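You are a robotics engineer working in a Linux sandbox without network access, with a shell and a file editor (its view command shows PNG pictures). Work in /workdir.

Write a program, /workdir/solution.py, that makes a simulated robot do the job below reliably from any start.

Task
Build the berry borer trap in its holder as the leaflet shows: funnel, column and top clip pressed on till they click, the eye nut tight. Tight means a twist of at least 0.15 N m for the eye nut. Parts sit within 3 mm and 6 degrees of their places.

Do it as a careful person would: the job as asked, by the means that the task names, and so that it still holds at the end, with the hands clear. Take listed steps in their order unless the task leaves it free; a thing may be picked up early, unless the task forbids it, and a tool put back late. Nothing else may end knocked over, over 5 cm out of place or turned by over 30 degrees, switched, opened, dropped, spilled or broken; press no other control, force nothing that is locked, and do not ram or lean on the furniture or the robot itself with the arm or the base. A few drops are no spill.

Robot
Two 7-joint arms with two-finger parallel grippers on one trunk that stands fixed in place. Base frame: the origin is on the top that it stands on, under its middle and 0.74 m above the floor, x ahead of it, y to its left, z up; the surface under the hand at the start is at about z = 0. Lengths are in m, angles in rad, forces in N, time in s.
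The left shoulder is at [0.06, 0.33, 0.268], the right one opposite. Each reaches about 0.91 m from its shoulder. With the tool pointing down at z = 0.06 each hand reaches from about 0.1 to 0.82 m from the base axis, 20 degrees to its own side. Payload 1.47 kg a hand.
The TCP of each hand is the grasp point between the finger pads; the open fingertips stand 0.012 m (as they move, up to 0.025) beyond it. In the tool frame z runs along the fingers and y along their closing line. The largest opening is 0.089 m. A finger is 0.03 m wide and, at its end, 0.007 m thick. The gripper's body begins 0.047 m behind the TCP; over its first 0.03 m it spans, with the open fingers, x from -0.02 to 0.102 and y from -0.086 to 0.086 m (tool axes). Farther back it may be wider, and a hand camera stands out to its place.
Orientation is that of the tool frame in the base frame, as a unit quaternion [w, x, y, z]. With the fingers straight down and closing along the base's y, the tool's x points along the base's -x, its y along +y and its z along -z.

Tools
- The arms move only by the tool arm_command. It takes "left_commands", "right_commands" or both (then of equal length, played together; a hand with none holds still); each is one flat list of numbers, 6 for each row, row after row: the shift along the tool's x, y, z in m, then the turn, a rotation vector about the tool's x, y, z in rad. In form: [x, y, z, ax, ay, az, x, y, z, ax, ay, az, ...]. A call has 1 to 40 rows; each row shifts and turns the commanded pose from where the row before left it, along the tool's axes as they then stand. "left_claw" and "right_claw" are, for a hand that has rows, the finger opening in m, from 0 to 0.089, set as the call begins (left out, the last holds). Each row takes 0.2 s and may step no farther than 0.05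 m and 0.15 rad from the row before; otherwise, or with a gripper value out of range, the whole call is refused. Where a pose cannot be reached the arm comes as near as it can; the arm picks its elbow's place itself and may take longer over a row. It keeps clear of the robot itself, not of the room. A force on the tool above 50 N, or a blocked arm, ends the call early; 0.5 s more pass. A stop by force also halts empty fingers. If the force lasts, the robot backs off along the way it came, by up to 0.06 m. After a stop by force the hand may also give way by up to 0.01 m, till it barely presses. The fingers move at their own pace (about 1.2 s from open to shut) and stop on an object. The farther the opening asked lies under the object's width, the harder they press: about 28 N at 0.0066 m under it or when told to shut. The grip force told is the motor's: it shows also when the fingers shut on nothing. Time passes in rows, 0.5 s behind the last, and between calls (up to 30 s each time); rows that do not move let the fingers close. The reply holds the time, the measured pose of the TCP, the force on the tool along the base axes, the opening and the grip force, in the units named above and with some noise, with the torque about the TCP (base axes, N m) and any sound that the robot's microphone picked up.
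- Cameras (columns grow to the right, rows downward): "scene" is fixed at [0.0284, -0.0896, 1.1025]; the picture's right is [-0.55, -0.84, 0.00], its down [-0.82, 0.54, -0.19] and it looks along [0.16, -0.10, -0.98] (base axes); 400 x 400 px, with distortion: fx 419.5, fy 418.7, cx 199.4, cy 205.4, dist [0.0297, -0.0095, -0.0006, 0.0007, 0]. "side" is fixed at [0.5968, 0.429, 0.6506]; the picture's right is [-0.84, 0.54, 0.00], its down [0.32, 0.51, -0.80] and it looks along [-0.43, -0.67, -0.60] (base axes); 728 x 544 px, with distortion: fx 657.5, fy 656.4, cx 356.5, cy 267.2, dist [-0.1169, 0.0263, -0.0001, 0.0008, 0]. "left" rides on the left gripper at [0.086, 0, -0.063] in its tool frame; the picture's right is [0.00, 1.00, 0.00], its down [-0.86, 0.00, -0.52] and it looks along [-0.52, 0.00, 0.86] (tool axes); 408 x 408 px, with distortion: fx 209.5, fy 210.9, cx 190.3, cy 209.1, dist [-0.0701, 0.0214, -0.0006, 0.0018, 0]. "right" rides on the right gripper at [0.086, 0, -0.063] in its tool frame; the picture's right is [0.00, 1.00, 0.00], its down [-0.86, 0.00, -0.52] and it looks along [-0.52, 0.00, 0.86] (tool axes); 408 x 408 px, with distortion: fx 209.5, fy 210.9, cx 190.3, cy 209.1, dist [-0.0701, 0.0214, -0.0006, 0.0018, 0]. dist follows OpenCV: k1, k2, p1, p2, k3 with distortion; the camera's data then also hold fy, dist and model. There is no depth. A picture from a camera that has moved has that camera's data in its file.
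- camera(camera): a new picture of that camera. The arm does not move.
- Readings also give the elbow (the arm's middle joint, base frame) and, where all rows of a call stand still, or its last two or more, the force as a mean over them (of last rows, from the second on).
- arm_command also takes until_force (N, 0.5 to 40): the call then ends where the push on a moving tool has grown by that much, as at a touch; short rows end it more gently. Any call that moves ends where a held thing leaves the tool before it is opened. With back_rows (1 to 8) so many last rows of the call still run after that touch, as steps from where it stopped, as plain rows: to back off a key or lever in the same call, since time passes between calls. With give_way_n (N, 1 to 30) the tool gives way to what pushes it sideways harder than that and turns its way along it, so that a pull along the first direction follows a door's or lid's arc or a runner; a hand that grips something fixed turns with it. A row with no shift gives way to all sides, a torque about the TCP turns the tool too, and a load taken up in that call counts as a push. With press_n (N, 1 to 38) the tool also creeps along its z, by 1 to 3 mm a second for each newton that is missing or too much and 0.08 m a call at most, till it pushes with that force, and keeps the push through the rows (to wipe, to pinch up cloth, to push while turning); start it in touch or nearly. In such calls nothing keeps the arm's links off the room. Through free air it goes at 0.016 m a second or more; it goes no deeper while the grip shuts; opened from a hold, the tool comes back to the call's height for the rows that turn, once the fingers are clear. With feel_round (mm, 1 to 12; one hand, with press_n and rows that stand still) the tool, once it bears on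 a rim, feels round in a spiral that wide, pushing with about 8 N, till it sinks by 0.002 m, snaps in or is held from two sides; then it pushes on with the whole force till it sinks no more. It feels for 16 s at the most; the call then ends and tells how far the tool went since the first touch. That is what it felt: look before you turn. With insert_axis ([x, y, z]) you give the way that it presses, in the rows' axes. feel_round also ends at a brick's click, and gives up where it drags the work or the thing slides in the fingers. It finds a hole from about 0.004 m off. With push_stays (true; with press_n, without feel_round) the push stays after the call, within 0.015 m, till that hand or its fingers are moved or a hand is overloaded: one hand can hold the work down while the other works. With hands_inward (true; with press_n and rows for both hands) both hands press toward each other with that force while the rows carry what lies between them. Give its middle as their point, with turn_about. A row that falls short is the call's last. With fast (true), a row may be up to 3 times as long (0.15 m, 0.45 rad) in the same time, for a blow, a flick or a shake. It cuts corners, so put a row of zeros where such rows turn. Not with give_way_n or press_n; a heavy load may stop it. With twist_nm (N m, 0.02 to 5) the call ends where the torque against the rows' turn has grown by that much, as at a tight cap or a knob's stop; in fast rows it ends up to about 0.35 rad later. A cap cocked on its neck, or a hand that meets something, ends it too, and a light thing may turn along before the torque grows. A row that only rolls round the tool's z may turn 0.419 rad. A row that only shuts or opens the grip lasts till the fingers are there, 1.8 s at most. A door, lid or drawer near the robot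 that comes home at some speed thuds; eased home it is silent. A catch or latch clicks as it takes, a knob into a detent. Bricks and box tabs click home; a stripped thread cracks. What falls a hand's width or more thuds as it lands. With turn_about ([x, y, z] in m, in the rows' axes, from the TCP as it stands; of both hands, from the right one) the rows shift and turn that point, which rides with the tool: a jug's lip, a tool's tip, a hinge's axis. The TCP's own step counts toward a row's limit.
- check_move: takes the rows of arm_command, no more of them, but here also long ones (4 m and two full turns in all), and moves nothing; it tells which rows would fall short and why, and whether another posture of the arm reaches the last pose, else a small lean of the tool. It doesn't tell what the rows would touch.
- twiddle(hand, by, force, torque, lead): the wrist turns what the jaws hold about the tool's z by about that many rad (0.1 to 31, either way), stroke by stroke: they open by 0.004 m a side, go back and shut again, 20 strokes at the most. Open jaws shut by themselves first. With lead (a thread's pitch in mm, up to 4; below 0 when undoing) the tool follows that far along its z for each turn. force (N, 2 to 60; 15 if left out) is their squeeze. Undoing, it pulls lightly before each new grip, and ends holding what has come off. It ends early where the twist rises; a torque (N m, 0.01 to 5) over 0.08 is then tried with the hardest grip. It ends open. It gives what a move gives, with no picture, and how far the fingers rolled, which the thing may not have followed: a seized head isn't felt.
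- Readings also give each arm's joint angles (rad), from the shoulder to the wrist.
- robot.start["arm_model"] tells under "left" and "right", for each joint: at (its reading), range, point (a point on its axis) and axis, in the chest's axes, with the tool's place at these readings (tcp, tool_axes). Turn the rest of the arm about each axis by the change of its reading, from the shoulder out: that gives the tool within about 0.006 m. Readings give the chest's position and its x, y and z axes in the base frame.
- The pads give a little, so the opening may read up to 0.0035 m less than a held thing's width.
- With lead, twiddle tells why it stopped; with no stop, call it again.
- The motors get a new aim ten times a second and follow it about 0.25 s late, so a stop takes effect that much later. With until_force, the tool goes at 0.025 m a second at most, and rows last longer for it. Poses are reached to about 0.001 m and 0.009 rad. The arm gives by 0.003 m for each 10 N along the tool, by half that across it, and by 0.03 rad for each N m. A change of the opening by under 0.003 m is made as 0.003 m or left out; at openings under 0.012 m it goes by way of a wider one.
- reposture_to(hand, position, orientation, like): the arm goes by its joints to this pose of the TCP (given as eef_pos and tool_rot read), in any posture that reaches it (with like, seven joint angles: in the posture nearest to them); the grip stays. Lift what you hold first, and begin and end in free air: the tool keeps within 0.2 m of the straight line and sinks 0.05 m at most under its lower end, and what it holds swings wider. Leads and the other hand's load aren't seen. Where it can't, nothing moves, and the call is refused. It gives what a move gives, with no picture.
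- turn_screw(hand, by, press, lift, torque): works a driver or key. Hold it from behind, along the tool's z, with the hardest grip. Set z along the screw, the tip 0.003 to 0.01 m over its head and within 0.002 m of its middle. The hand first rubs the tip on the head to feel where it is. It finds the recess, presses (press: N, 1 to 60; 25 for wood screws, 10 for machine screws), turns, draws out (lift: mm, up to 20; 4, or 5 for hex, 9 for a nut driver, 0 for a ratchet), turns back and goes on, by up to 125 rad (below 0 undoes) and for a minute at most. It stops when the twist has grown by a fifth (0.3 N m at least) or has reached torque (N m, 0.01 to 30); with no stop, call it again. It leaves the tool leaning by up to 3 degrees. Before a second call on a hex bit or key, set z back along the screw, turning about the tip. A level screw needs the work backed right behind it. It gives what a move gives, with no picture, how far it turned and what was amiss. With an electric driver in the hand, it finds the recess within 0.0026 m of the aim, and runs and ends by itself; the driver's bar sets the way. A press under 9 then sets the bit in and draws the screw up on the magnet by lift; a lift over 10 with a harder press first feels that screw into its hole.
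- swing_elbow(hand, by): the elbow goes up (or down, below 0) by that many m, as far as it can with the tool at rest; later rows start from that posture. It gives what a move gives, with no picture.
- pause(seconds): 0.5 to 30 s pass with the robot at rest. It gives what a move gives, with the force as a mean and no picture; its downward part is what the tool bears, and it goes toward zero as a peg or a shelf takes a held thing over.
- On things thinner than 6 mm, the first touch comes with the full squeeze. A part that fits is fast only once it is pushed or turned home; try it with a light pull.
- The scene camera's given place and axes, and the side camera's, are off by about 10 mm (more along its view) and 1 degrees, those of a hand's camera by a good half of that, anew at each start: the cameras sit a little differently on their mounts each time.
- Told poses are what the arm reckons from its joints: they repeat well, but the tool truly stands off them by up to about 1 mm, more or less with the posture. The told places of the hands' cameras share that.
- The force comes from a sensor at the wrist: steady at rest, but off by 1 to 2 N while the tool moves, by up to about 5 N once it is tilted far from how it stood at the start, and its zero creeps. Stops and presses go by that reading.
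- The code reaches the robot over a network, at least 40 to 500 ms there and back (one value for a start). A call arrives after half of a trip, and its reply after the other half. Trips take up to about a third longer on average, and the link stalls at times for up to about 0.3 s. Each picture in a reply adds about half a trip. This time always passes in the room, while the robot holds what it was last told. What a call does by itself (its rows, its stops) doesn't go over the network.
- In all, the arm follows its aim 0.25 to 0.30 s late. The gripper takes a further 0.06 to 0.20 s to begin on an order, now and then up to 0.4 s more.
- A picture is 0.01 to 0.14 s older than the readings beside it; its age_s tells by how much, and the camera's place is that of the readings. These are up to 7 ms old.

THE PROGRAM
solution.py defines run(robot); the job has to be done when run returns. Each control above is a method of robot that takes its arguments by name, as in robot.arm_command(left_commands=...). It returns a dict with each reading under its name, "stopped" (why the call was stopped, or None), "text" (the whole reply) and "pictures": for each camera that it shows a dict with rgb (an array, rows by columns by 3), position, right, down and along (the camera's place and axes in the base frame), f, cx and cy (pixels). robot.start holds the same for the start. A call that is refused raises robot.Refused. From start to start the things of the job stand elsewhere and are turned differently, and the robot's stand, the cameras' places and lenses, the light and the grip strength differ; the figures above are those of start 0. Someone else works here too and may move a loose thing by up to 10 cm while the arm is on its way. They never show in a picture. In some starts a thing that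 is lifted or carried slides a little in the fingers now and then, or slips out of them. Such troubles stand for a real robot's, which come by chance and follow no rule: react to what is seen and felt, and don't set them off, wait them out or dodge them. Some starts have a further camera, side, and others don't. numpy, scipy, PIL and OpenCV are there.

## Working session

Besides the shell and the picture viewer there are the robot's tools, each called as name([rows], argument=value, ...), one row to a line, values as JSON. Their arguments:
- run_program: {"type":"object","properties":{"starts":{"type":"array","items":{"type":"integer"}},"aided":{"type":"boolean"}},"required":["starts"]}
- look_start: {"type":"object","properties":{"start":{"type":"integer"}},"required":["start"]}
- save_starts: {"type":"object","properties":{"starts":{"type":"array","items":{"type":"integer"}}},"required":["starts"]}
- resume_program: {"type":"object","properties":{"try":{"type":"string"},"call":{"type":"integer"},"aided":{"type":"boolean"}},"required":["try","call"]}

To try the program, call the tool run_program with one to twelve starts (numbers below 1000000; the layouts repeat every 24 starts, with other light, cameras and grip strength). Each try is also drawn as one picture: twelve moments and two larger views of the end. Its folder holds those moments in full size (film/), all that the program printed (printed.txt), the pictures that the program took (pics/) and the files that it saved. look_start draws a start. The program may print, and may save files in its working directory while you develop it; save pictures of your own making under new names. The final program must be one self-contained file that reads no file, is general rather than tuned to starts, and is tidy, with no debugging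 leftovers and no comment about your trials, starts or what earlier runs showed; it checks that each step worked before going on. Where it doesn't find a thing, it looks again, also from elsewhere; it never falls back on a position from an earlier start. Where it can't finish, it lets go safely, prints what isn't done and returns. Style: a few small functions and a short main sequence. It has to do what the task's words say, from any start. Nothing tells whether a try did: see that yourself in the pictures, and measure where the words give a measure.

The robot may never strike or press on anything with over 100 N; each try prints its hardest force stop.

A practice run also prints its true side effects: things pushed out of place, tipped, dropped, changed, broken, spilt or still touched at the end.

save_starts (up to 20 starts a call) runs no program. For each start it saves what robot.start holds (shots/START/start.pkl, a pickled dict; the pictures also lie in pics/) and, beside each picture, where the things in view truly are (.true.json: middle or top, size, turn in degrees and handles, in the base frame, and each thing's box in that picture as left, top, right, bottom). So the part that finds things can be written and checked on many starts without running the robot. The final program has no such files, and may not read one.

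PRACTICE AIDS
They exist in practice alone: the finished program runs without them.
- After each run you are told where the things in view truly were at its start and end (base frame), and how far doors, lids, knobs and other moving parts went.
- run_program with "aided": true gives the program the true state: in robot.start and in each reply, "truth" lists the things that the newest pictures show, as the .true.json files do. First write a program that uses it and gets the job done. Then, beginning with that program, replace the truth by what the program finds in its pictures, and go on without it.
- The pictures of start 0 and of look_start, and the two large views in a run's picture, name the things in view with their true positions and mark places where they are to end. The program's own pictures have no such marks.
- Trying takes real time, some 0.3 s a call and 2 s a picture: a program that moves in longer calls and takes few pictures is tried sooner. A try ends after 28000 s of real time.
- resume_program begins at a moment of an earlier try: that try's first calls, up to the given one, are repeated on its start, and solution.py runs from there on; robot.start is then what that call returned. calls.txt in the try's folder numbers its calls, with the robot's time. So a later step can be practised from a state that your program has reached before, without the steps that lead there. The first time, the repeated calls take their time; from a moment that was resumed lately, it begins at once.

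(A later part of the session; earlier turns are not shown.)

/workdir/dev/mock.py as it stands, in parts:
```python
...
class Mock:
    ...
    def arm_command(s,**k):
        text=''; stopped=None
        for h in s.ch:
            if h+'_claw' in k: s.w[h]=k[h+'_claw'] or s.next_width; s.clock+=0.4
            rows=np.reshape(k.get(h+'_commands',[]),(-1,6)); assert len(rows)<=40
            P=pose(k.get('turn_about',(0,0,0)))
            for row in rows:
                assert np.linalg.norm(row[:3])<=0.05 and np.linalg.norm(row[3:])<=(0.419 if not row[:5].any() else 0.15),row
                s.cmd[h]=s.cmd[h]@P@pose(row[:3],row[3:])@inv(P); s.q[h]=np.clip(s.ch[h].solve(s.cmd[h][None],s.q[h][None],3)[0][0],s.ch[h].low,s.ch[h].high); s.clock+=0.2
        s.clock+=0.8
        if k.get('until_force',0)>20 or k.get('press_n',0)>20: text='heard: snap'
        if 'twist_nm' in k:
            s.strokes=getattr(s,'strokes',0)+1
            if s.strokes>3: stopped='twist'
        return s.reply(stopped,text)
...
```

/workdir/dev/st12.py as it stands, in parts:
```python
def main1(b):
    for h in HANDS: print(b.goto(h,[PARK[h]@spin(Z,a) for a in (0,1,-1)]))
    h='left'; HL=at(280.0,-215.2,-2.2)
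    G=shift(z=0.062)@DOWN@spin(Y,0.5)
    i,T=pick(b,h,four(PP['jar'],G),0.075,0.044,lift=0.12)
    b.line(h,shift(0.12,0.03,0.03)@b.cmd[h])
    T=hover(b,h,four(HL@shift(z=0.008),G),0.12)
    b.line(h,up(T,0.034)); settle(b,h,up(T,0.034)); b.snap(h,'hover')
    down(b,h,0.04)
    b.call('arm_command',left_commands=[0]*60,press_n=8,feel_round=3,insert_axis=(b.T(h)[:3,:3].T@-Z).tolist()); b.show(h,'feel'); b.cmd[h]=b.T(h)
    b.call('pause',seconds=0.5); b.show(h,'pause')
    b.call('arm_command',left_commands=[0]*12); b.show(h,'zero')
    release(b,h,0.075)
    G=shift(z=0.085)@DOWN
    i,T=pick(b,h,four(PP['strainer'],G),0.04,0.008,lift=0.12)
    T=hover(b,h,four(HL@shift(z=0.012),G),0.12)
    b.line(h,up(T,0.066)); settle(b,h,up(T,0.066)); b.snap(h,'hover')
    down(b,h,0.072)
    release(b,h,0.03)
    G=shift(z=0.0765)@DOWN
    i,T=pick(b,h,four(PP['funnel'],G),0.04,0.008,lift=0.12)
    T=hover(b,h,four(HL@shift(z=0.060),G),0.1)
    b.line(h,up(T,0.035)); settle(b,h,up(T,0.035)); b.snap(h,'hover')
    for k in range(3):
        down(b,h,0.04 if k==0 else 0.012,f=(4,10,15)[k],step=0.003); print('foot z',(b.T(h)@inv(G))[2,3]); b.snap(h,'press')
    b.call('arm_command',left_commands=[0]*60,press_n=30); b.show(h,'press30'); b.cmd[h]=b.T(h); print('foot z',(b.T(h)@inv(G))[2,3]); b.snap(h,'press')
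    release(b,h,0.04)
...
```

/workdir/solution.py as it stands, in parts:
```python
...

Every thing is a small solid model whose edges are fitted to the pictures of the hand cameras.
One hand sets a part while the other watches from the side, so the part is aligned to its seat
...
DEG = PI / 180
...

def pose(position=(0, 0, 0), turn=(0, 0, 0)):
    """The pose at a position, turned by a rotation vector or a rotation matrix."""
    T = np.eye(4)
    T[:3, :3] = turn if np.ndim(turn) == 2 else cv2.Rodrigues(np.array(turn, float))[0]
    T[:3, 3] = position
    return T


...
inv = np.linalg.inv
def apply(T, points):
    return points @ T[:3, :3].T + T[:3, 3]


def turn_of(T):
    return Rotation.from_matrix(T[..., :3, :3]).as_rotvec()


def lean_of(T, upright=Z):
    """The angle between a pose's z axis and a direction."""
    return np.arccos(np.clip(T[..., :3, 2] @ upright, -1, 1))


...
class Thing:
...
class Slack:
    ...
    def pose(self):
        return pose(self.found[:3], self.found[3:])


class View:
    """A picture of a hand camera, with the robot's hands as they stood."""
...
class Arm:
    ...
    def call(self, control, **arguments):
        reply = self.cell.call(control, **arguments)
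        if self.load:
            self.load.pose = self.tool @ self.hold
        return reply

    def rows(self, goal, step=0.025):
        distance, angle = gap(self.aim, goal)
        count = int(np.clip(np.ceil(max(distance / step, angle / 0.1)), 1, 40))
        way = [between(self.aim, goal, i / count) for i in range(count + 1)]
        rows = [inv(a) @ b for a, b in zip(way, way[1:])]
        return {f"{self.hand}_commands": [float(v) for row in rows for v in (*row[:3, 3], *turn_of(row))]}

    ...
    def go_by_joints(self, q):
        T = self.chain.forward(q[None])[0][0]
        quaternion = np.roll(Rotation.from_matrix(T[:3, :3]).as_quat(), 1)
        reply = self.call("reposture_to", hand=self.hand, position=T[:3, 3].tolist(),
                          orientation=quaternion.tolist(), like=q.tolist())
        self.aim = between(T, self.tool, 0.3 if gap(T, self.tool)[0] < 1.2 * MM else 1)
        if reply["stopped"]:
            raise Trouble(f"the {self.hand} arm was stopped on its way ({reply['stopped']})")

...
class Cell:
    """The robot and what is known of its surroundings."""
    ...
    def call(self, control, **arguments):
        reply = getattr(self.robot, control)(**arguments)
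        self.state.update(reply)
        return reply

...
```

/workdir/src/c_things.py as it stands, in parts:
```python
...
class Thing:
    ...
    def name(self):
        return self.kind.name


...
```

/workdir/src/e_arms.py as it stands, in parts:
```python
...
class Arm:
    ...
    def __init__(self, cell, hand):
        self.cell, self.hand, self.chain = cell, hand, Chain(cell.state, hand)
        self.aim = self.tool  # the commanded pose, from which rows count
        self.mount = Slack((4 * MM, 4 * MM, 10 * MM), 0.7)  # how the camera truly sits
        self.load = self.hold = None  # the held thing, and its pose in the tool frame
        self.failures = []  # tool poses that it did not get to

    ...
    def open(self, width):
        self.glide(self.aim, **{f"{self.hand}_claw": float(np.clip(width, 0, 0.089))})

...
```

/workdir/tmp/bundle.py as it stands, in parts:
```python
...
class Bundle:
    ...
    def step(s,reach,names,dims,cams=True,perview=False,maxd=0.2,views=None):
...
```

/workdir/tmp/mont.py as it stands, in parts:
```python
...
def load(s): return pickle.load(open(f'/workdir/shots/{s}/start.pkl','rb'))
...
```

```bash
cd /workdir && cat > dev/harness.py <<'E'


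# ================================================================ dev harness (not in the final program)
import pickle, time, os, sys, traceback, glob
np.set_printoptions(precision=4, suppress=True, linewidth=200)
KIND_OF = {v.name: v for v in list(globals().values()) if isinstance(v, Kind)}
DEV = dict(resume=None, stop=None, n=0, parts=[], cases=0, after=None, t0=time.process_time())
_trace = None
def log(*a):
    global _trace
    if _trace is None: _trace = open('trace.txt', 'w')
    print(*a, file=_trace, flush=True)
def stack_names():
    return '>'.join(f.name for f in traceback.extract_stack()[:-2] if f.name in globals() or f.name in dir(Arm) + dir(Cell))
class Tap:
    def __init__(s, robot): s.robot, s.start, s.Refused = robot, robot.start, robot.Refused
    def __getattr__(s, name):
        f = getattr(s.robot, name)
        def g(**k):
            who = stack_names().split('mount>')[-1].replace('set_part>', '').replace('>call', '').replace('>steer', '').replace('>find_way>go_by_joints', '')
            hand = k.get('hand') or k.get('camera') or ('left' if 'left_commands' in k else 'right')
            opts = {a: (np.round(b, 4).tolist() if not isinstance(b, str) else b) for a, b in k.items() if a not in ('hand', 'camera', 'position', 'orientation', 'like') and 'commands' not in a}
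            rows = np.reshape(k.get(hand + '_commands', []), (-1, 6))
            if len(rows): opts['rows'] = f"{len(rows)}:{(rows.sum(0)[:3] * 1000).round(1).tolist()}{(rows.sum(0)[3:] / DEG).round(1).tolist()}"
            try: r = f(**k)
            except s.robot.Refused as e:
                log('   REFUSED', name, hand, who, str(e)[:160]); raise
            DEV['n'] += 1
            extra = ''
            if name != 'camera':
                extra = f"t{r['clock']:.0f} p{(np.array(r[hand + '_eef_pos']) * 1000).round(1).tolist()} w{r[hand + '_width'] * 1000:.1f} F{r[hand + '_force']}" + (f" T{r[hand + '_wrist_torque']}" if 'twist_nm' in k or name == 'twiddle' else '')
                notes = [l for l in r['text'].splitlines() if not l.startswith(('left_', 'right_', 'chest', 'clock', 'truth'))]
                extra += ' ' + ' | '.join(notes)[:260]
            log(DEV['n'], name[:6], hand[0].upper(), who, opts or '', extra)
            return r
        return g
_view_init = View.__init__
def _init(self, picture, mount, robot_balls):
    _view_init(self, picture, mount, robot_balls)
    self.raw = dict({k: v for k, v in picture.items() if k != 'rgb'}, png=cv2.imencode('.png', picture['rgb'])[1], balls=robot_balls, n=DEV['n'])
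View.__init__ = _init
def snapshot(cell, extra=()):
    every = list({id(t): t for t in cell.things + cell.room + cell.trap + DEV['parts'] + list(extra)}.values())
    ix = lambda ts: [every.index(t) for t in ts]
    return dict(every=[(t.name, t.pose.copy()) for t in every], things=ix(cell.things), room=ix(cell.room), trap=ix(cell.trap), parts=ix(DEV['parts']), extra=ix(extra),
                slots=cell.slots, state={k: v for k, v in cell.state.items() if k != 'pictures'}, n=DEV['n'],
                arms=[dict(mount=a.mount.found.copy(), load=every.index(a.load) if a.load else None, hold=a.hold, aim=a.aim, failures=list(a.failures)) for a in cell.arms])
def restore(cell, s):
    every = [Thing(KIND_OF[n], T.copy()) for n, T in s['every']]
    cell.things, cell.room, cell.trap, DEV['parts'], extra = ([every[i] for i in s[k]] for k in ('things', 'room', 'trap', 'parts', 'extra'))
    cell.slots = s['slots']
    for a, d in zip(cell.arms, s['arms']):
        a.mount.found, a.load, a.hold, a.aim, a.failures = d['mount'].copy(), None if d['load'] is None else every[d['load']], d['hold'], d['aim'], d['failures']
    return extra
def pack(cell, views): return [dict(v.raw, arm=[a.mount for a in cell.arms].index(v.mount), drift=v.drift.found.copy()) for v in views]
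def case(kind, cell, part, views, call, **more):
    d = dict(kind=kind, before=snapshot(cell, [part]), views=pack(cell, views), who=stack_names(), **more)
    before, t = part.pose.copy(), time.process_time()
    DEV['ratings'] = []
    result = call()
    d.update(after=snapshot(cell, [part]), result=result, drifts=[v.drift.found.copy() for v in views], ratings=DEV['ratings'])
    DEV['cases'] += 1
    pickle.dump(d, open(f"case{DEV['cases']:03d}.pkl", 'wb'))
    D = inv(before) @ part.pose
    log(f"   CASE {DEV['cases']} {kind} {part.name}: {result} ratings {np.round(DEV['ratings'], 2).tolist()} moved {((part.middle - apply(before, part.kind.shape.middle)) * 1000).round(1).tolist()} turned {(turn_of(D) / DEG).round(1).tolist()} cpu {time.process_time() - t:.1f}")
    return result
_search = search
def search(*a, **k):
    r = _search(*a, **k); DEV.setdefault('ratings', []).append(r); return r
_see_again, _see_load, _is_seated, _survey, _mount, _run, _find = Cell.see_again, Cell.see_load, is_seated, Cell.survey, mount, run, Cell.find
Cell.see_again = lambda cell, part, views: case('again', cell, part, views, lambda: _see_again(cell, part, views))
Cell.see_load = lambda cell, arm, views: case('load', cell, arm.load, views, lambda: _see_load(cell, arm, views))
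def is_seated(cell, step, part, views): return case('seated', cell, part, views, lambda: _is_seated(cell, step, part, views), step=DEV['step'])
def _dev_find(cell, thing, views, places=()):
    DEV['ratings'] = []; n = len(views)
    try: return _find(cell, thing, views, places)
    finally:
        DEV['views'] = views
        log(f"   FOUND {thing.name} at {(thing.middle * 1000).round().tolist()} lean {lean_of(thing.pose) / DEG:.0f} best {max(DEV['ratings'], default=0):.2f} of {len(DEV['ratings'])} new views {len(views) - n}")
        if len(views) > n:
            DEV['cases'] += 1
            pickle.dump(dict(kind='find', before=snapshot(cell, [thing]), after=snapshot(cell, [thing]), views=pack(cell, views), drifts=[v.drift.found.copy() for v in views], places=places, result=None, ratings=[], who=''), open(f"case{DEV['cases']:03d}.pkl", 'wb'))
Cell.find = _dev_find
def _dev_survey(cell, kinds):
    if DEV['resume']:
        restore(cell, DEV['snap'])
    else:
        DEV['parts'] = _survey(cell, kinds)
        pickle.dump(dict(kind='survey', before=snapshot(cell, cell.trap), after=snapshot(cell, cell.trap), views=pack(cell, DEV['views']), drifts=[v.drift.found.copy() for v in DEV['views']], result=None, ratings=[], who=''), open('case000.pkl', 'wb'))
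        log('   MOUNTS', [(a.mount.found * a.mount.spread * [1e3, 1e3, 1e3, 57, 57, 57]).round(1).tolist() for a in cell.arms])
    return DEV['parts']
Cell.survey = _dev_survey
class Halt(BaseException): pass
ALL_STEPS = list(STEPS)
def mount(cell, step, part):
    i = DEV['step'] = ALL_STEPS.index(step)
    DEV['cell'] = cell
    pickle.dump(snapshot(cell), open(f'snap{i:02d}.pkl', 'wb'))
    log(f"== STEP {i} {step.kind.name} after call {DEV['n']} clock {cell.state['clock']:.0f} cpu {time.process_time() - DEV['t0']:.0f}")
    if DEV['stop'] == i:
        if DEV['after']: DEV['after'](cell, step, part)
        raise Halt
    return _mount(cell, step, part)
_print = print
def print(*a, **k):
    _print(*a, **k)
    if 'file' not in k: log('!!', *a)
def run(robot):
    tap = Tap(robot)
    if DEV['resume']:
        folder, i = DEV['resume']
        DEV['snap'] = pickle.load(open(glob.glob(f'/workdir/runs/{folder}*/snap{i:02d}.pkl')[0], 'rb'))
        tap.start = dict(DEV['snap']['state'], **robot.start); DEV['n'] = DEV['snap']['n']; DEV['step'] = i
        STEPS[:] = ALL_STEPS[i:]
    try: _run(tap)
    except Halt: pass
    except Exception:
        log(traceback.format_exc()); raise
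    finally:
        log(f"== END calls {DEV['n']} cpu {time.process_time() - DEV['t0']:.0f}")
        if 'cell' in DEV: pickle.dump(snapshot(DEV['cell']), open('snapend.pkl', 'wb'))
E
cat > build.sh <<'E'
#!/bin/bash
# usage: build.sh [final | "python lines" [extra files]]
cd /workdir; cat src/[a-y]_*.py > solution.py
if [ "$1" != final ]; then cat dev/harness.py >> solution.py; for f in "${@:2}"; do cat $f >> solution.py; done; echo "$1" >> solution.py; fi
python3 -c "import solution" && wc -l solution.py; rm -rf __pycache__
E
chmod +x build.sh; ./build.sh "DEV['stop']=4"
```

```text
1491 solution.py
```

run_program(starts=[1])

```text
start 1: the program ran to its end; ended at 936 s after 423 calls; force stops 0; side effects: none; picture: runs/019_start1/film.png
truly, at the start (base frame, m): catch jar middle [0.177, 0.011, 0.031], turned -22.0 degrees; lift strainer middle [0.057, 0.216, 0.039], turned 144.0 degrees; trap vane middle [0.307, -0.252, 0.04], turned -87.0 degrees; trap vane middle [0.343, -0.25, 0.04], turned -87.0 degrees; trap vane middle [0.379, -0.249, 0.04], turned -87.0 degrees; trap vane middle [0.415, -0.247, 0.04], turned -87.0 degrees; lure vial middle [0.241, -0.018, 0.026], turned 30.0 degrees; rain roof middle [0.307, -0.48, 0.016], turned 66.0 degrees; trap funnel middle [0.387, 0.308, 0.038], turned -46.0 degrees; slotted column middle [0.444, -0.117, 0.018], turned 145.0 degrees; top clip middle [0.262, -0.15, 0.029], turned -2.0 degrees; eye nut middle [0.391, 0.028, 0.008], turned 109.0 degrees; leaflet middle [0.636, -0.017, 0.133], turned -79.0 degrees
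truly, at the end (base frame, m): catch jar middle [0.308, -0.036, 0.039], turned 3.0 degrees; lift strainer middle [0.308, -0.036, 0.051], turned -175.0 degrees; trap vane middle [0.307, -0.252, 0.04], turned -87.0 degrees; trap vane middle [0.343, -0.25, 0.04], turned -87.0 degrees; trap vane middle [0.379, -0.249, 0.04], turned -87.0 degrees; trap vane middle [0.415, -0.247, 0.04], turned -87.0 degrees; lure vial middle [0.241, -0.018, 0.026], turned 30.0 degrees; rain roof middle [0.307, -0.48, 0.016], turned 66.0 degrees; trap funnel middle [0.308, -0.036, 0.098], turned -87.0 degrees; slotted column middle [0.444, -0.117, 0.018], turned 145.0 degrees; top clip middle [0.262, -0.15, 0.029], turned -2.0 degrees; eye nut middle [0.391, 0.028, 0.008], turned 109.0 degrees
the lift strainer does not sit in its place
the lift strainer is nowhere to be seen
the lift strainer is nowhere to be seen
the lift strainer is nowhere to be seen
the left hand did not get there (out of reach)
the left hand did not get there (out of reach)
the left hand did not get there (out of reach)
the left hand did not get there (out of reach)
the right hand did not get there (out of reach)
the right hand did not get there (out of reach)
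Stopped: the funnel could not be set. Not done: funnel, column, vane, vane, vane, vane, lure vial, top clip, rain roof, eye nut.
```

```bash
cd /workdir/runs/019_start1 && cut -c1-260 trace.txt | head -130
```

```text
1 arm_co L run>run>_dev_survey>survey>panorama>glide {'rows': '3:[0.0, 0.1, -54.6][0.0, 0.0, 0.0]'} t1 p[462.3, 24.0, 399.5] w88.8 F[-0.1, -0.2, -0.2] left joints allow a turn about the tool's z of: [0.524, -5.585]
2 arm_co R run>run>_dev_survey>survey>panorama>glide {'rows': '6:[0.0, 0.0, -133.5][0.0, 0.0, 0.0]'} t3 p[438.4, -420.9, 400.3] w88.8 F[0.1, 0.3, 0.2] right joints allow a turn about the tool's z of: [1.222, -5.934]
3 repost L run>run>_dev_survey>survey>panorama>go_to_any>travel  t8 p[319.6, 204.7, 399.7] w88.8 F[-0.2, 0.0, -0.1] 
4 camera L run>run>_dev_survey>survey>panorama>look  
5 repost R run>run>_dev_survey>survey>panorama>go_to_any>travel  t12 p[319.6, -204.9, 400.1] w88.8 F[0.1, -0.1, 0.0] 
6 camera R run>run>_dev_survey>survey>panorama>look  
7 repost L run>run>_dev_survey>survey>panorama>go_to_any>travel  t14 p[319.6, 204.3, 399.8] w88.8 F[-0.1, -0.8, -0.7] 
8 camera L run>run>_dev_survey>survey>panorama>look  
9 repost R run>run>_dev_survey>survey>panorama>go_to_any>travel  t17 p[319.8, -204.8, 399.9] w88.8 F[0.1, 0.1, -0.2] 
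10 camera R run>run>_dev_survey>survey>panorama>look  
11 repost L run>run>_dev_survey>survey>panorama>go_to_any>travel  t24 p[320.2, 204.8, 399.7] w88.8 F[0.0, -0.1, -0.3] 
12 camera L run>run>_dev_survey>survey>panorama>look  
13 repost R run>run>_dev_survey>survey>panorama>go_to_any>travel  t26 p[320.3, -204.6, 399.7] w88.8 F[-0.1, 0.4, 0.0] 
14 camera R run>run>_dev_survey>survey>panorama>look  
15 repost L run>run>_dev_survey>survey>panorama>go_to_any>travel  t29 p[320.2, 204.8, 399.5] w88.8 F[-0.4, 0.0, -0.2] 
16 camera L run>run>_dev_survey>survey>panorama>look  
17 repost R run>run>_dev_survey>survey>panorama>go_to_any>travel  t35 p[320.3, -204.4, 399.9] w88.8 F[0.0, 0.0, -0.3] 
18 camera R run>run>_dev_survey>survey>panorama>look  
   FOUND leaflet at [615.0, -20.0, 134.0] lean 0 best 0.68 of 1 new views 0
   FOUND holder at [308.0, -37.0, 17.0] lean 0 best 0.65 of 1 new views 0
19 repost L run>run>_dev_survey>survey>look_at>go_to_any>travel  t38 p[295.4, -36.8, 137.9] w88.8 F[0.1, 0.3, 0.2] 
20 camera L run>run>_dev_survey>survey>look_at>look  
21 repost L run>run>_dev_survey>survey>look_at>go_to_any>travel  t44 p[308.1, -24.7, 138.0] w88.8 F[-0.2, 0.2, 0.5] 
22 camera L run>run>_dev_survey>survey>look_at>look  
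23 repost L run>run>_dev_survey>survey>look_at>go_to_any>travel>retire>go_to_any>travel  t48 p[422.4, 547.5, 308.5] w88.8 F[0.1, 0.0, -0.1] 
24 repost L run>run>_dev_survey>survey>look_at>go_to_any>travel>retire>go_to_any>travel  t51 p[187.5, 601.3, 349.4] w88.8 F[0.0, 0.3, -0.4] 
25 repost R run>run>_dev_survey>survey>look_at>go_to_any>travel  t53 p[320.4, -36.0, 137.8] w88.8 F[-0.5, -0.1, 0.2] 
26 camera R run>run>_dev_survey>survey>look_at>look  
27 repost R run>run>_dev_survey>survey>look_at>go_to_any>travel  t56 p[307.5, -48.6, 137.7] w88.8 F[0.3, -0.2, -0.1] 
28 camera R run>run>_dev_survey>survey>look_at>look  
   FOUND row of vanes at [361.0, -249.0, 48.0] lean 0 best 0.47 of 2 new views 0
   FOUND funnel at [387.0, 308.0, 38.0] lean 0 best 0.38 of 1 new views 0
   FOUND rain roof at [307.0, -480.0, 15.0] lean 0 best 0.59 of 1 new views 0
   FOUND catch jar at [177.0, 11.0, 31.0] lean 0 best 0.50 of 6 new views 0
   FOUND column at [443.0, -117.0, 18.0] lean 90 best 0.40 of 1 new views 0
   FOUND top clip at [262.0, -149.0, 28.0] lean 0 best 0.47 of 1 new views 0
   FOUND lift strainer at [58.0, 216.0, 39.0] lean 0 best 0.34 of 1 new views 0
   FOUND lure vial at [241.0, -18.0, 26.0] lean 0 best 0.42 of 1 new views 0
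   FOUND eye nut at [390.0, 28.0, 8.0] lean 110 best 0.50 of 1 new views 0
   MOUNTS [[0.4, -3.2, -3.9, -0.0, 0.1, -0.0], [-3.6, 0.5, -1.5, 0.1, 0.3, 0.3]]
== STEP 0 catch jar after call 28 clock 56 cpu 12
29 arm_co R pick>open>glide {'right_claw': 0.064, 'rows': '1:[0.0, 0.0, 0.0][0.0, 0.0, 0.0]'} t68 p[307.5, -48.5, 137.6] w64.0 F[0.2, -0.2, 0.0] right joints allow a turn about the tool's z of: [0.873, -6.283]
30 repost R pick>travel  t70 p[176.7, 10.6, 128.5] w64.0 F[-0.4, -0.3, 0.1] 
31 camera R pick>look  
   CASE 1 again catch jar: True ratings [0.59] moved [0.0, -0.1, -0.0] turned [-0.0, 0.1, -0.2] cpu 0.1
32 arm_co R pick>grasp>move>glide {'rows': '1:[0.3, 0.0, 13.9][-0.1, -0.1, 0.1]'} t71 p[177.4, 9.9, 114.5] w64.0 F[-0.2, 0.0, 0.1] right joints allow a turn about the tool's z of: [1.571, -5.411]
33 arm_co R pick>grasp>touch>glide {'until_force': 6, 'rows': '12:[-0.1, -0.2, 55.9][0.1, 0.1, 0.0]'} t74 p[177.1, 10.5, 58.1] w64.0 F[0.1, 0.1, 0.2] right joints allow a turn about the tool's z of: [1.396, -4.538]
34 arm_co R pick>grasp>open>glide {'right_claw': 0.0, 'rows': '1:[0.0, 0.0, 0.0][0.0, 0.0, 0.0]'} t76 p[177.3, 10.4, 58.5] w49.9 F[0.0, 0.2, 0.4] right joints allow a turn about the tool's z of: [1.396, -4.538]
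35 arm_co R pick>glide {'rows': '4:[-0.5, -0.0, -80.0][0.0, 0.0, 0.0]'} t77 p[176.8, 10.3, 138.8] w49.9 F[0.0, 0.2, -0.5] right joints allow a turn about the tool's z of: [1.571, -5.411]
36 repost R present>go_to_any>travel  t79 p[308.0, -37.3, 182.3] w49.9 F[-0.2, 0.0, -0.6] 
37 repost R present>go_to_any>travel  t80 p[306.9, -36.6, 131.7] w49.9 F[-0.1, -0.2, -0.2] 
38 repost L present>watch>look_at>go_to_any>travel  t84 p[363.5, 55.2, 82.7] w88.8 F[-0.3, 2.9, -0.2] 
39 camera L present>watch>look_at>look  
40 camera R present>look  
   CASE 2 load catch jar: True ratings [0.52] moved [-0.0, 0.5, 0.3] turned [0.3, 0.0, 0.0] cpu 0.4
41 arm_co R present>move>glide {'rows': '2:[0.0, 0.3, 29.7][-0.1, 0.0, 0.1]'} t86 p[307.1, -37.1, 102.3] w49.9 F[0.1, 0.1, -0.3] right joints allow a turn about the tool's z of: [2.269, -3.84]
42 camera L present>look  
43 repost L present>watch>look_at>go_to_any>travel  t96 p[438.7, 134.3, 199.7] w88.8 F[-0.4, 1.5, 0.3] 
44 repost L present>watch>look_at>go_to_any>travel  t99 p[421.0, -36.3, 151.6] w88.8 F[0.4, 2.0, -1.7] 
45 camera L present>watch>look_at>look  
46 camera R present>look  
   CASE 3 load catch jar: True ratings [0.51] moved [0.3, -0.1, 0.4] turned [-0.1, 0.1, -0.0] cpu 0.4
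47 arm_co R lower>glide {'rows': '2:[-0.2, -0.1, 7.5][0.0, 0.1, 0.0]'} t101 p[307.3, -37.3, 94.5] w49.9 F[0.2, -0.1, -0.4] right joints allow a turn about the tool's z of: [2.269, -3.84]
48 arm_co R lower>touch>glide {'until_force': 4, 'rows': '20:[-0.1, -0.2, 29.9][0.0, 0.0, 0.1]'} t106 p[307.8, -36.8, 66.5] w49.9 F[-0.4, -0.3, 0.6] right joints allow a turn about the tool's z of: [2.094, -3.84] | stopped in row 20 (right hand): the force on 
49 arm_co R release>open>glide {'right_claw': 0.0639, 'rows': '1:[0.0, 0.0, 0.0][0.0, 0.0, 0.0]'} t107 p[307.8, -36.8, 66.4] w64.0 F[-0.2, 0.0, 0.0] right joints allow a turn about the tool's z of: [2.094, -3.84]
50 arm_co R release>move>glide {'rows': '3:[0.0, 0.0, -50.0][0.0, 0.0, 0.0]'} t108 p[307.0, -37.2, 117.2] w64.0 F[0.0, 0.1, -0.1] right joints allow a turn about the tool's z of: [2.269, -3.84]
51 camera R look  
52 camera L look  
   CASE 4 seated catch jar: True ratings [0.51] moved [-0.3, 0.2, 0.0] turned [0.2, 0.1, 0.0] cpu 0.1
== STEP 1 lift strainer after call 52 clock 108 cpu 24
53 arm_co L pick>open>glide {'left_claw': 0.027, 'rows': '1:[0.0, 0.0, 0.0][0.0, 0.0, 0.0]'} t112 p[421.0, -36.2, 151.6] w26.4 F[0.3, 2.0, -1.8] left joints allow a turn about the tool's z of: [4.363, -2.618]
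54 repost R pick>travel>retire>go_to_any>travel  t114 p[245.0, -114.2, 154.9] w64.0 F[-0.8, -0.1, 0.3] 
55 repost R pick>travel>retire>go_to_any>travel  t117 p[186.7, -602.0, 350.2] w64.0 F[0.0, -0.1, 0.1] 
56 repost L pick>travel  t120 p[93.3, 191.1, 145.1] w26.4 F[0.5, 1.2, -1.6] 
57 camera L pick>look  
   CASE 5 again lift strainer: True ratings [0.5] moved [-1.1, 1.3, -0.0] turned [-0.0, 0.0, -0.6] cpu 0.2
58 arm_co L pick>grasp>move>glide {'rows': '1:[-1.3, 0.0, 14.8][0.2, -0.1, 0.5]'} t121 p[86.3, 196.2, 133.3] w26.4 F[0.8, 0.9, -1.5] left joints allow a turn about the tool's z of: [3.316, -2.269]
59 arm_co L pick>grasp>touch>glide {'until_force': 6, 'rows': '12:[0.1, 0.1, 56.0][0.0, 0.0, -0.1]'} t124 p[63.4, 212.1, 84.2] w26.4 F[0.4, 0.9, -1.4] left joints allow a turn about the tool's z of: [3.142, -1.745]
60 arm_co L pick>grasp>open>glide {'left_claw': 0.0, 'rows': '1:[0.0, 0.0, 0.0][0.0, 0.0, 0.0]'} t126 p[63.3, 212.1, 84.2] w12.8 F[0.7, 1.1, -1.6] left joints allow a turn about the tool's z of: [3.142, -1.745]
61 arm_co L pick>glide {'rows': '4:[-40.1, 0.2, -69.2][0.0, 0.0, 0.0]'} t127 p[63.2, 212.1, 164.6] w12.8 F[0.7, 1.1, -1.9] left joints allow a turn about the tool's z of: [3.142, -1.571]
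62 repost L present>go_to_any>travel  t130 p[314.9, -36.1, 195.3] w12.8 F[0.1, 1.0, -1.3] 
63 arm_co R present>watch>open>glide {'right_claw': 0.089, 'rows': '1:[0.0, 0.0, 0.0][0.0, 0.0, 0.0]'} t132 p[186.6, -602.0, 350.2] w88.8 F[0.0, 0.0, -0.1] right joints allow a turn about the tool's z of: [4.189, -4.538]
64 repost R present>watch>look_at>go_to_any>travel  t134 p[307.0, -149.4, 188.5] w88.8 F[0.0, -0.1, 0.2] 
65 camera R present>watch>look_at>look  
66 camera L present>look  
   CASE 6 load lift strainer: True ratings [0.46] moved [1.4, -0.1, 1.1] turned [0.1, -0.8, 0.1] cpu 0.3
67 arm_co L present>move>glide {'rows': '2:[16.8, -0.4, 26.6][0.1, -1.3, 0.2]'} t136 p[315.9, -35.6, 163.6] w12.8 F[0.3, 1.5, -1.4] left joints allow a turn about the tool's z of: [3.84, -2.443]
68 camera R present>look  
69 repost R present>watch>look_at>go_to_any>travel  t139 p[135.6, -107.5, 219.2] w88.8 F[-0.3, -0.6, 0.6] 
70 repost R present>watch>look_at>go_to_any>travel  t141 p[238.7, -35.9, 169.5] w88.8 F[1.0, 0.9, -0.7] 
71 camera R present>watch>look_at>look  
72 camera L present>look  
   CASE 7 load lift strainer: True ratings [0.45] moved [0.1, 0.6, 0.6] turned [-0.0, 0.5, 0.0] cpu 0.5
73 arm_co L lower>glide {'rows': '2:[3.5, 0.5, 6.3][0.1, 0.5, 0.0]'} t143 p[315.8, -35.9, 156.9] w12.8 F[0.0, 0.9, -1.0] left joints allow a turn about the tool's z of: [3.84, -2.443]
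74 arm_co L lower>touch>glide {'until_force': 4, 'rows': '40:[29.6, 0.1, 50.7][-0.0, 0.0, 0.1]'} t152 p[313.4, -36.1, 97.7] w12.8 F[0.3, 1.3, -1.5] left joints allow a turn about the tool's z of: [4.712, -2.618]
75 arm_co L lower>touch>glide>glide {'until_force': 4, 'rows': '4:[4.0, -0.0, 2.5][-0.1, 0.0, 0.2]'} t153 p[314.6, -36.0, 96.2] w12.8 F[0.3, 1.2, -0.7] left joints allow a turn about the tool's z of: [4.712, -2.618] | stopped in row 4 (left hand): the force on
76 arm_co L release>open>glide {'left_claw': 0.0268, 'rows': '1:[0.0, 0.0, 0.0][0.0, 0.0, 0.0]'} t154 p[314.4, -36.1, 96.1] w26.9 F[0.2, 1.2, -0.9] left joints allow a turn about the tool's z of: [4.712, -2.618]
77 arm_co L release>move>glide {'rows': '3:[0.0, 0.0, -50.0][0.0, 0.0, 0.0]'} t156 p[340.1, -34.6, 139.1] w26.9 F[0.3, 1.3, -1.2] left joints allow a turn about the tool's z of: [3.84, -2.443]
78 camera L look  
79 camera R look  
   CASE 8 seated lift strainer: False ratings [0.22] moved [-3.0, -0.1, -0.7] turned [0.5, 5.8, 0.3] cpu 0.3
!! the lift strainer does not sit in its place
80 arm_co L pick>open>glide {'left_claw': 0.027, 'rows': '1:[0.0, 0.0, 0.0][0.0, 0.0, 0.0]'} t159 p[339.9, -34.8, 138.9] w26.9 F[0.3, 1.2, -1.2] left joints allow a turn about the tool's z of: [3.84, -2.443]
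81 repost R pick>travel>retire>go_to_any>travel  t160 p[283.3, -87.9, 289.7] w88.8 F[0.8, 1.4, -0.7] 
82 repost R pick>travel>retire>go_to_any>travel  t164 p[186.1, -602.5, 349.8] w88.8 F[0.0, -0.2, 0.0] 
83 repost L pick>travel  t167 p[316.8, -36.2, 169.0] w26.9 F[0.0, 0.0, -0.1] 
84 camera L pick>look  
   CASE 9 again lift strainer: False ratings [0.12] moved [2.1, 1.7, 0.0] turned [5.6, -0.3, -51.9] cpu 0.2
85 repost L pick>_dev_find>find>look_at>go_to_any>travel  t171 p[255.8, -55.9, 229.4] w26.9 F[-0.1, -0.2, 0.2] 
86 camera L pick>_dev_find>find>look_at>look  
87 repost L pick>_dev_find>find>look_at>go_to_any>travel  t175 p[256.0, -13.1, 229.4] w26.9 F[0.0, 0.1, 0.2] 
88 camera L pick>_dev_find>find>look_at>look  
89 repost L pick>_dev_find>find>look_at>go_to_any>travel>retire>go_to_any>travel  t181 p[409.1, 519.1, 360.8] w26.9 F[0.1, 0.0, 0.2] 
90 repost L pick>_dev_find>find>look_at>go_to_any>travel>retire>go_to_any>travel  t184 p[186.9, 601.8, 349.8] w26.9 F[-0.1, 0.1, -0.1] 
91 repost R pick>_dev_find>find>look_at>go_to_any>travel  t187 p[311.1, -101.1, 240.4] w88.8 F[-0.5, -0.4, 0.4] 
92 repost R pick>_dev_find>find>look_at>go_to_any>travel  t188 p[306.1, 19.4, 228.5] w88.8 F[0.4, -0.3, -0.3] 
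93 camera R pick>_dev_find>find>look_at>look  
94 repost R pick>_dev_find>find>look_at>go_to_any>travel  t193 p[399.0, 38.9, 229.0] w88.8 F[0.0, 0.2, 0.1] 
95 camera R pick>_dev_find>find>look_at>look  
96 repost R pick>_dev_find>find>look_at>go_to_any>travel>retire>go_to_any>travel  t199 p[432.8, -603.2, 375.1] w88.8 F[0.2, 0.0, -0.2] 
97 repost R pick>_dev_find>find>look_at>go_to_any>travel>retire>go_to_any>travel  t201 p[186.9, -602.2, 350.5] w88.8 F[0.2, 0.1, 0.3] 
98 repost L pick>_dev_find>find>look_at>go_to_any>travel  t205 p[397.7, 105.8, 271.2] w26.9 F[0.1, 0.3, 0.0] 
99 repost L pick>_dev_find>find>look_at>go_to_any>travel  t207 p[100.4, -50.0, 228.7] w26.9 F[0.1, 0.1, 0.1] 
100 camera L pick>_dev_find>find>look_at>look  
101 repost R pick>_dev_find>find>look_at>go_to_any>travel  t213 p[410.0, -279.8, 229.5] w88.8 F[-0.2, 0.1, -0.2] 
102 camera R pick>_dev_find>find>look_at>look  
103 repost L pick>_dev_find>find>look_at>go_to_any>travel  t218 p[414.8, 251.2, 229.4] w26.9 F[0.1, 0.4, 0.1] 
104 camera L pick>_dev_find>find>look_at>look  
105 repost R pick>_dev_find>find>look_at>go_to_any>travel  t223 p[493.8, -55.3, 176.3] w88.8 F[1.5, 1.0, -0.3] 
106 camera R pick>_dev_find>find>look_at>look  
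```

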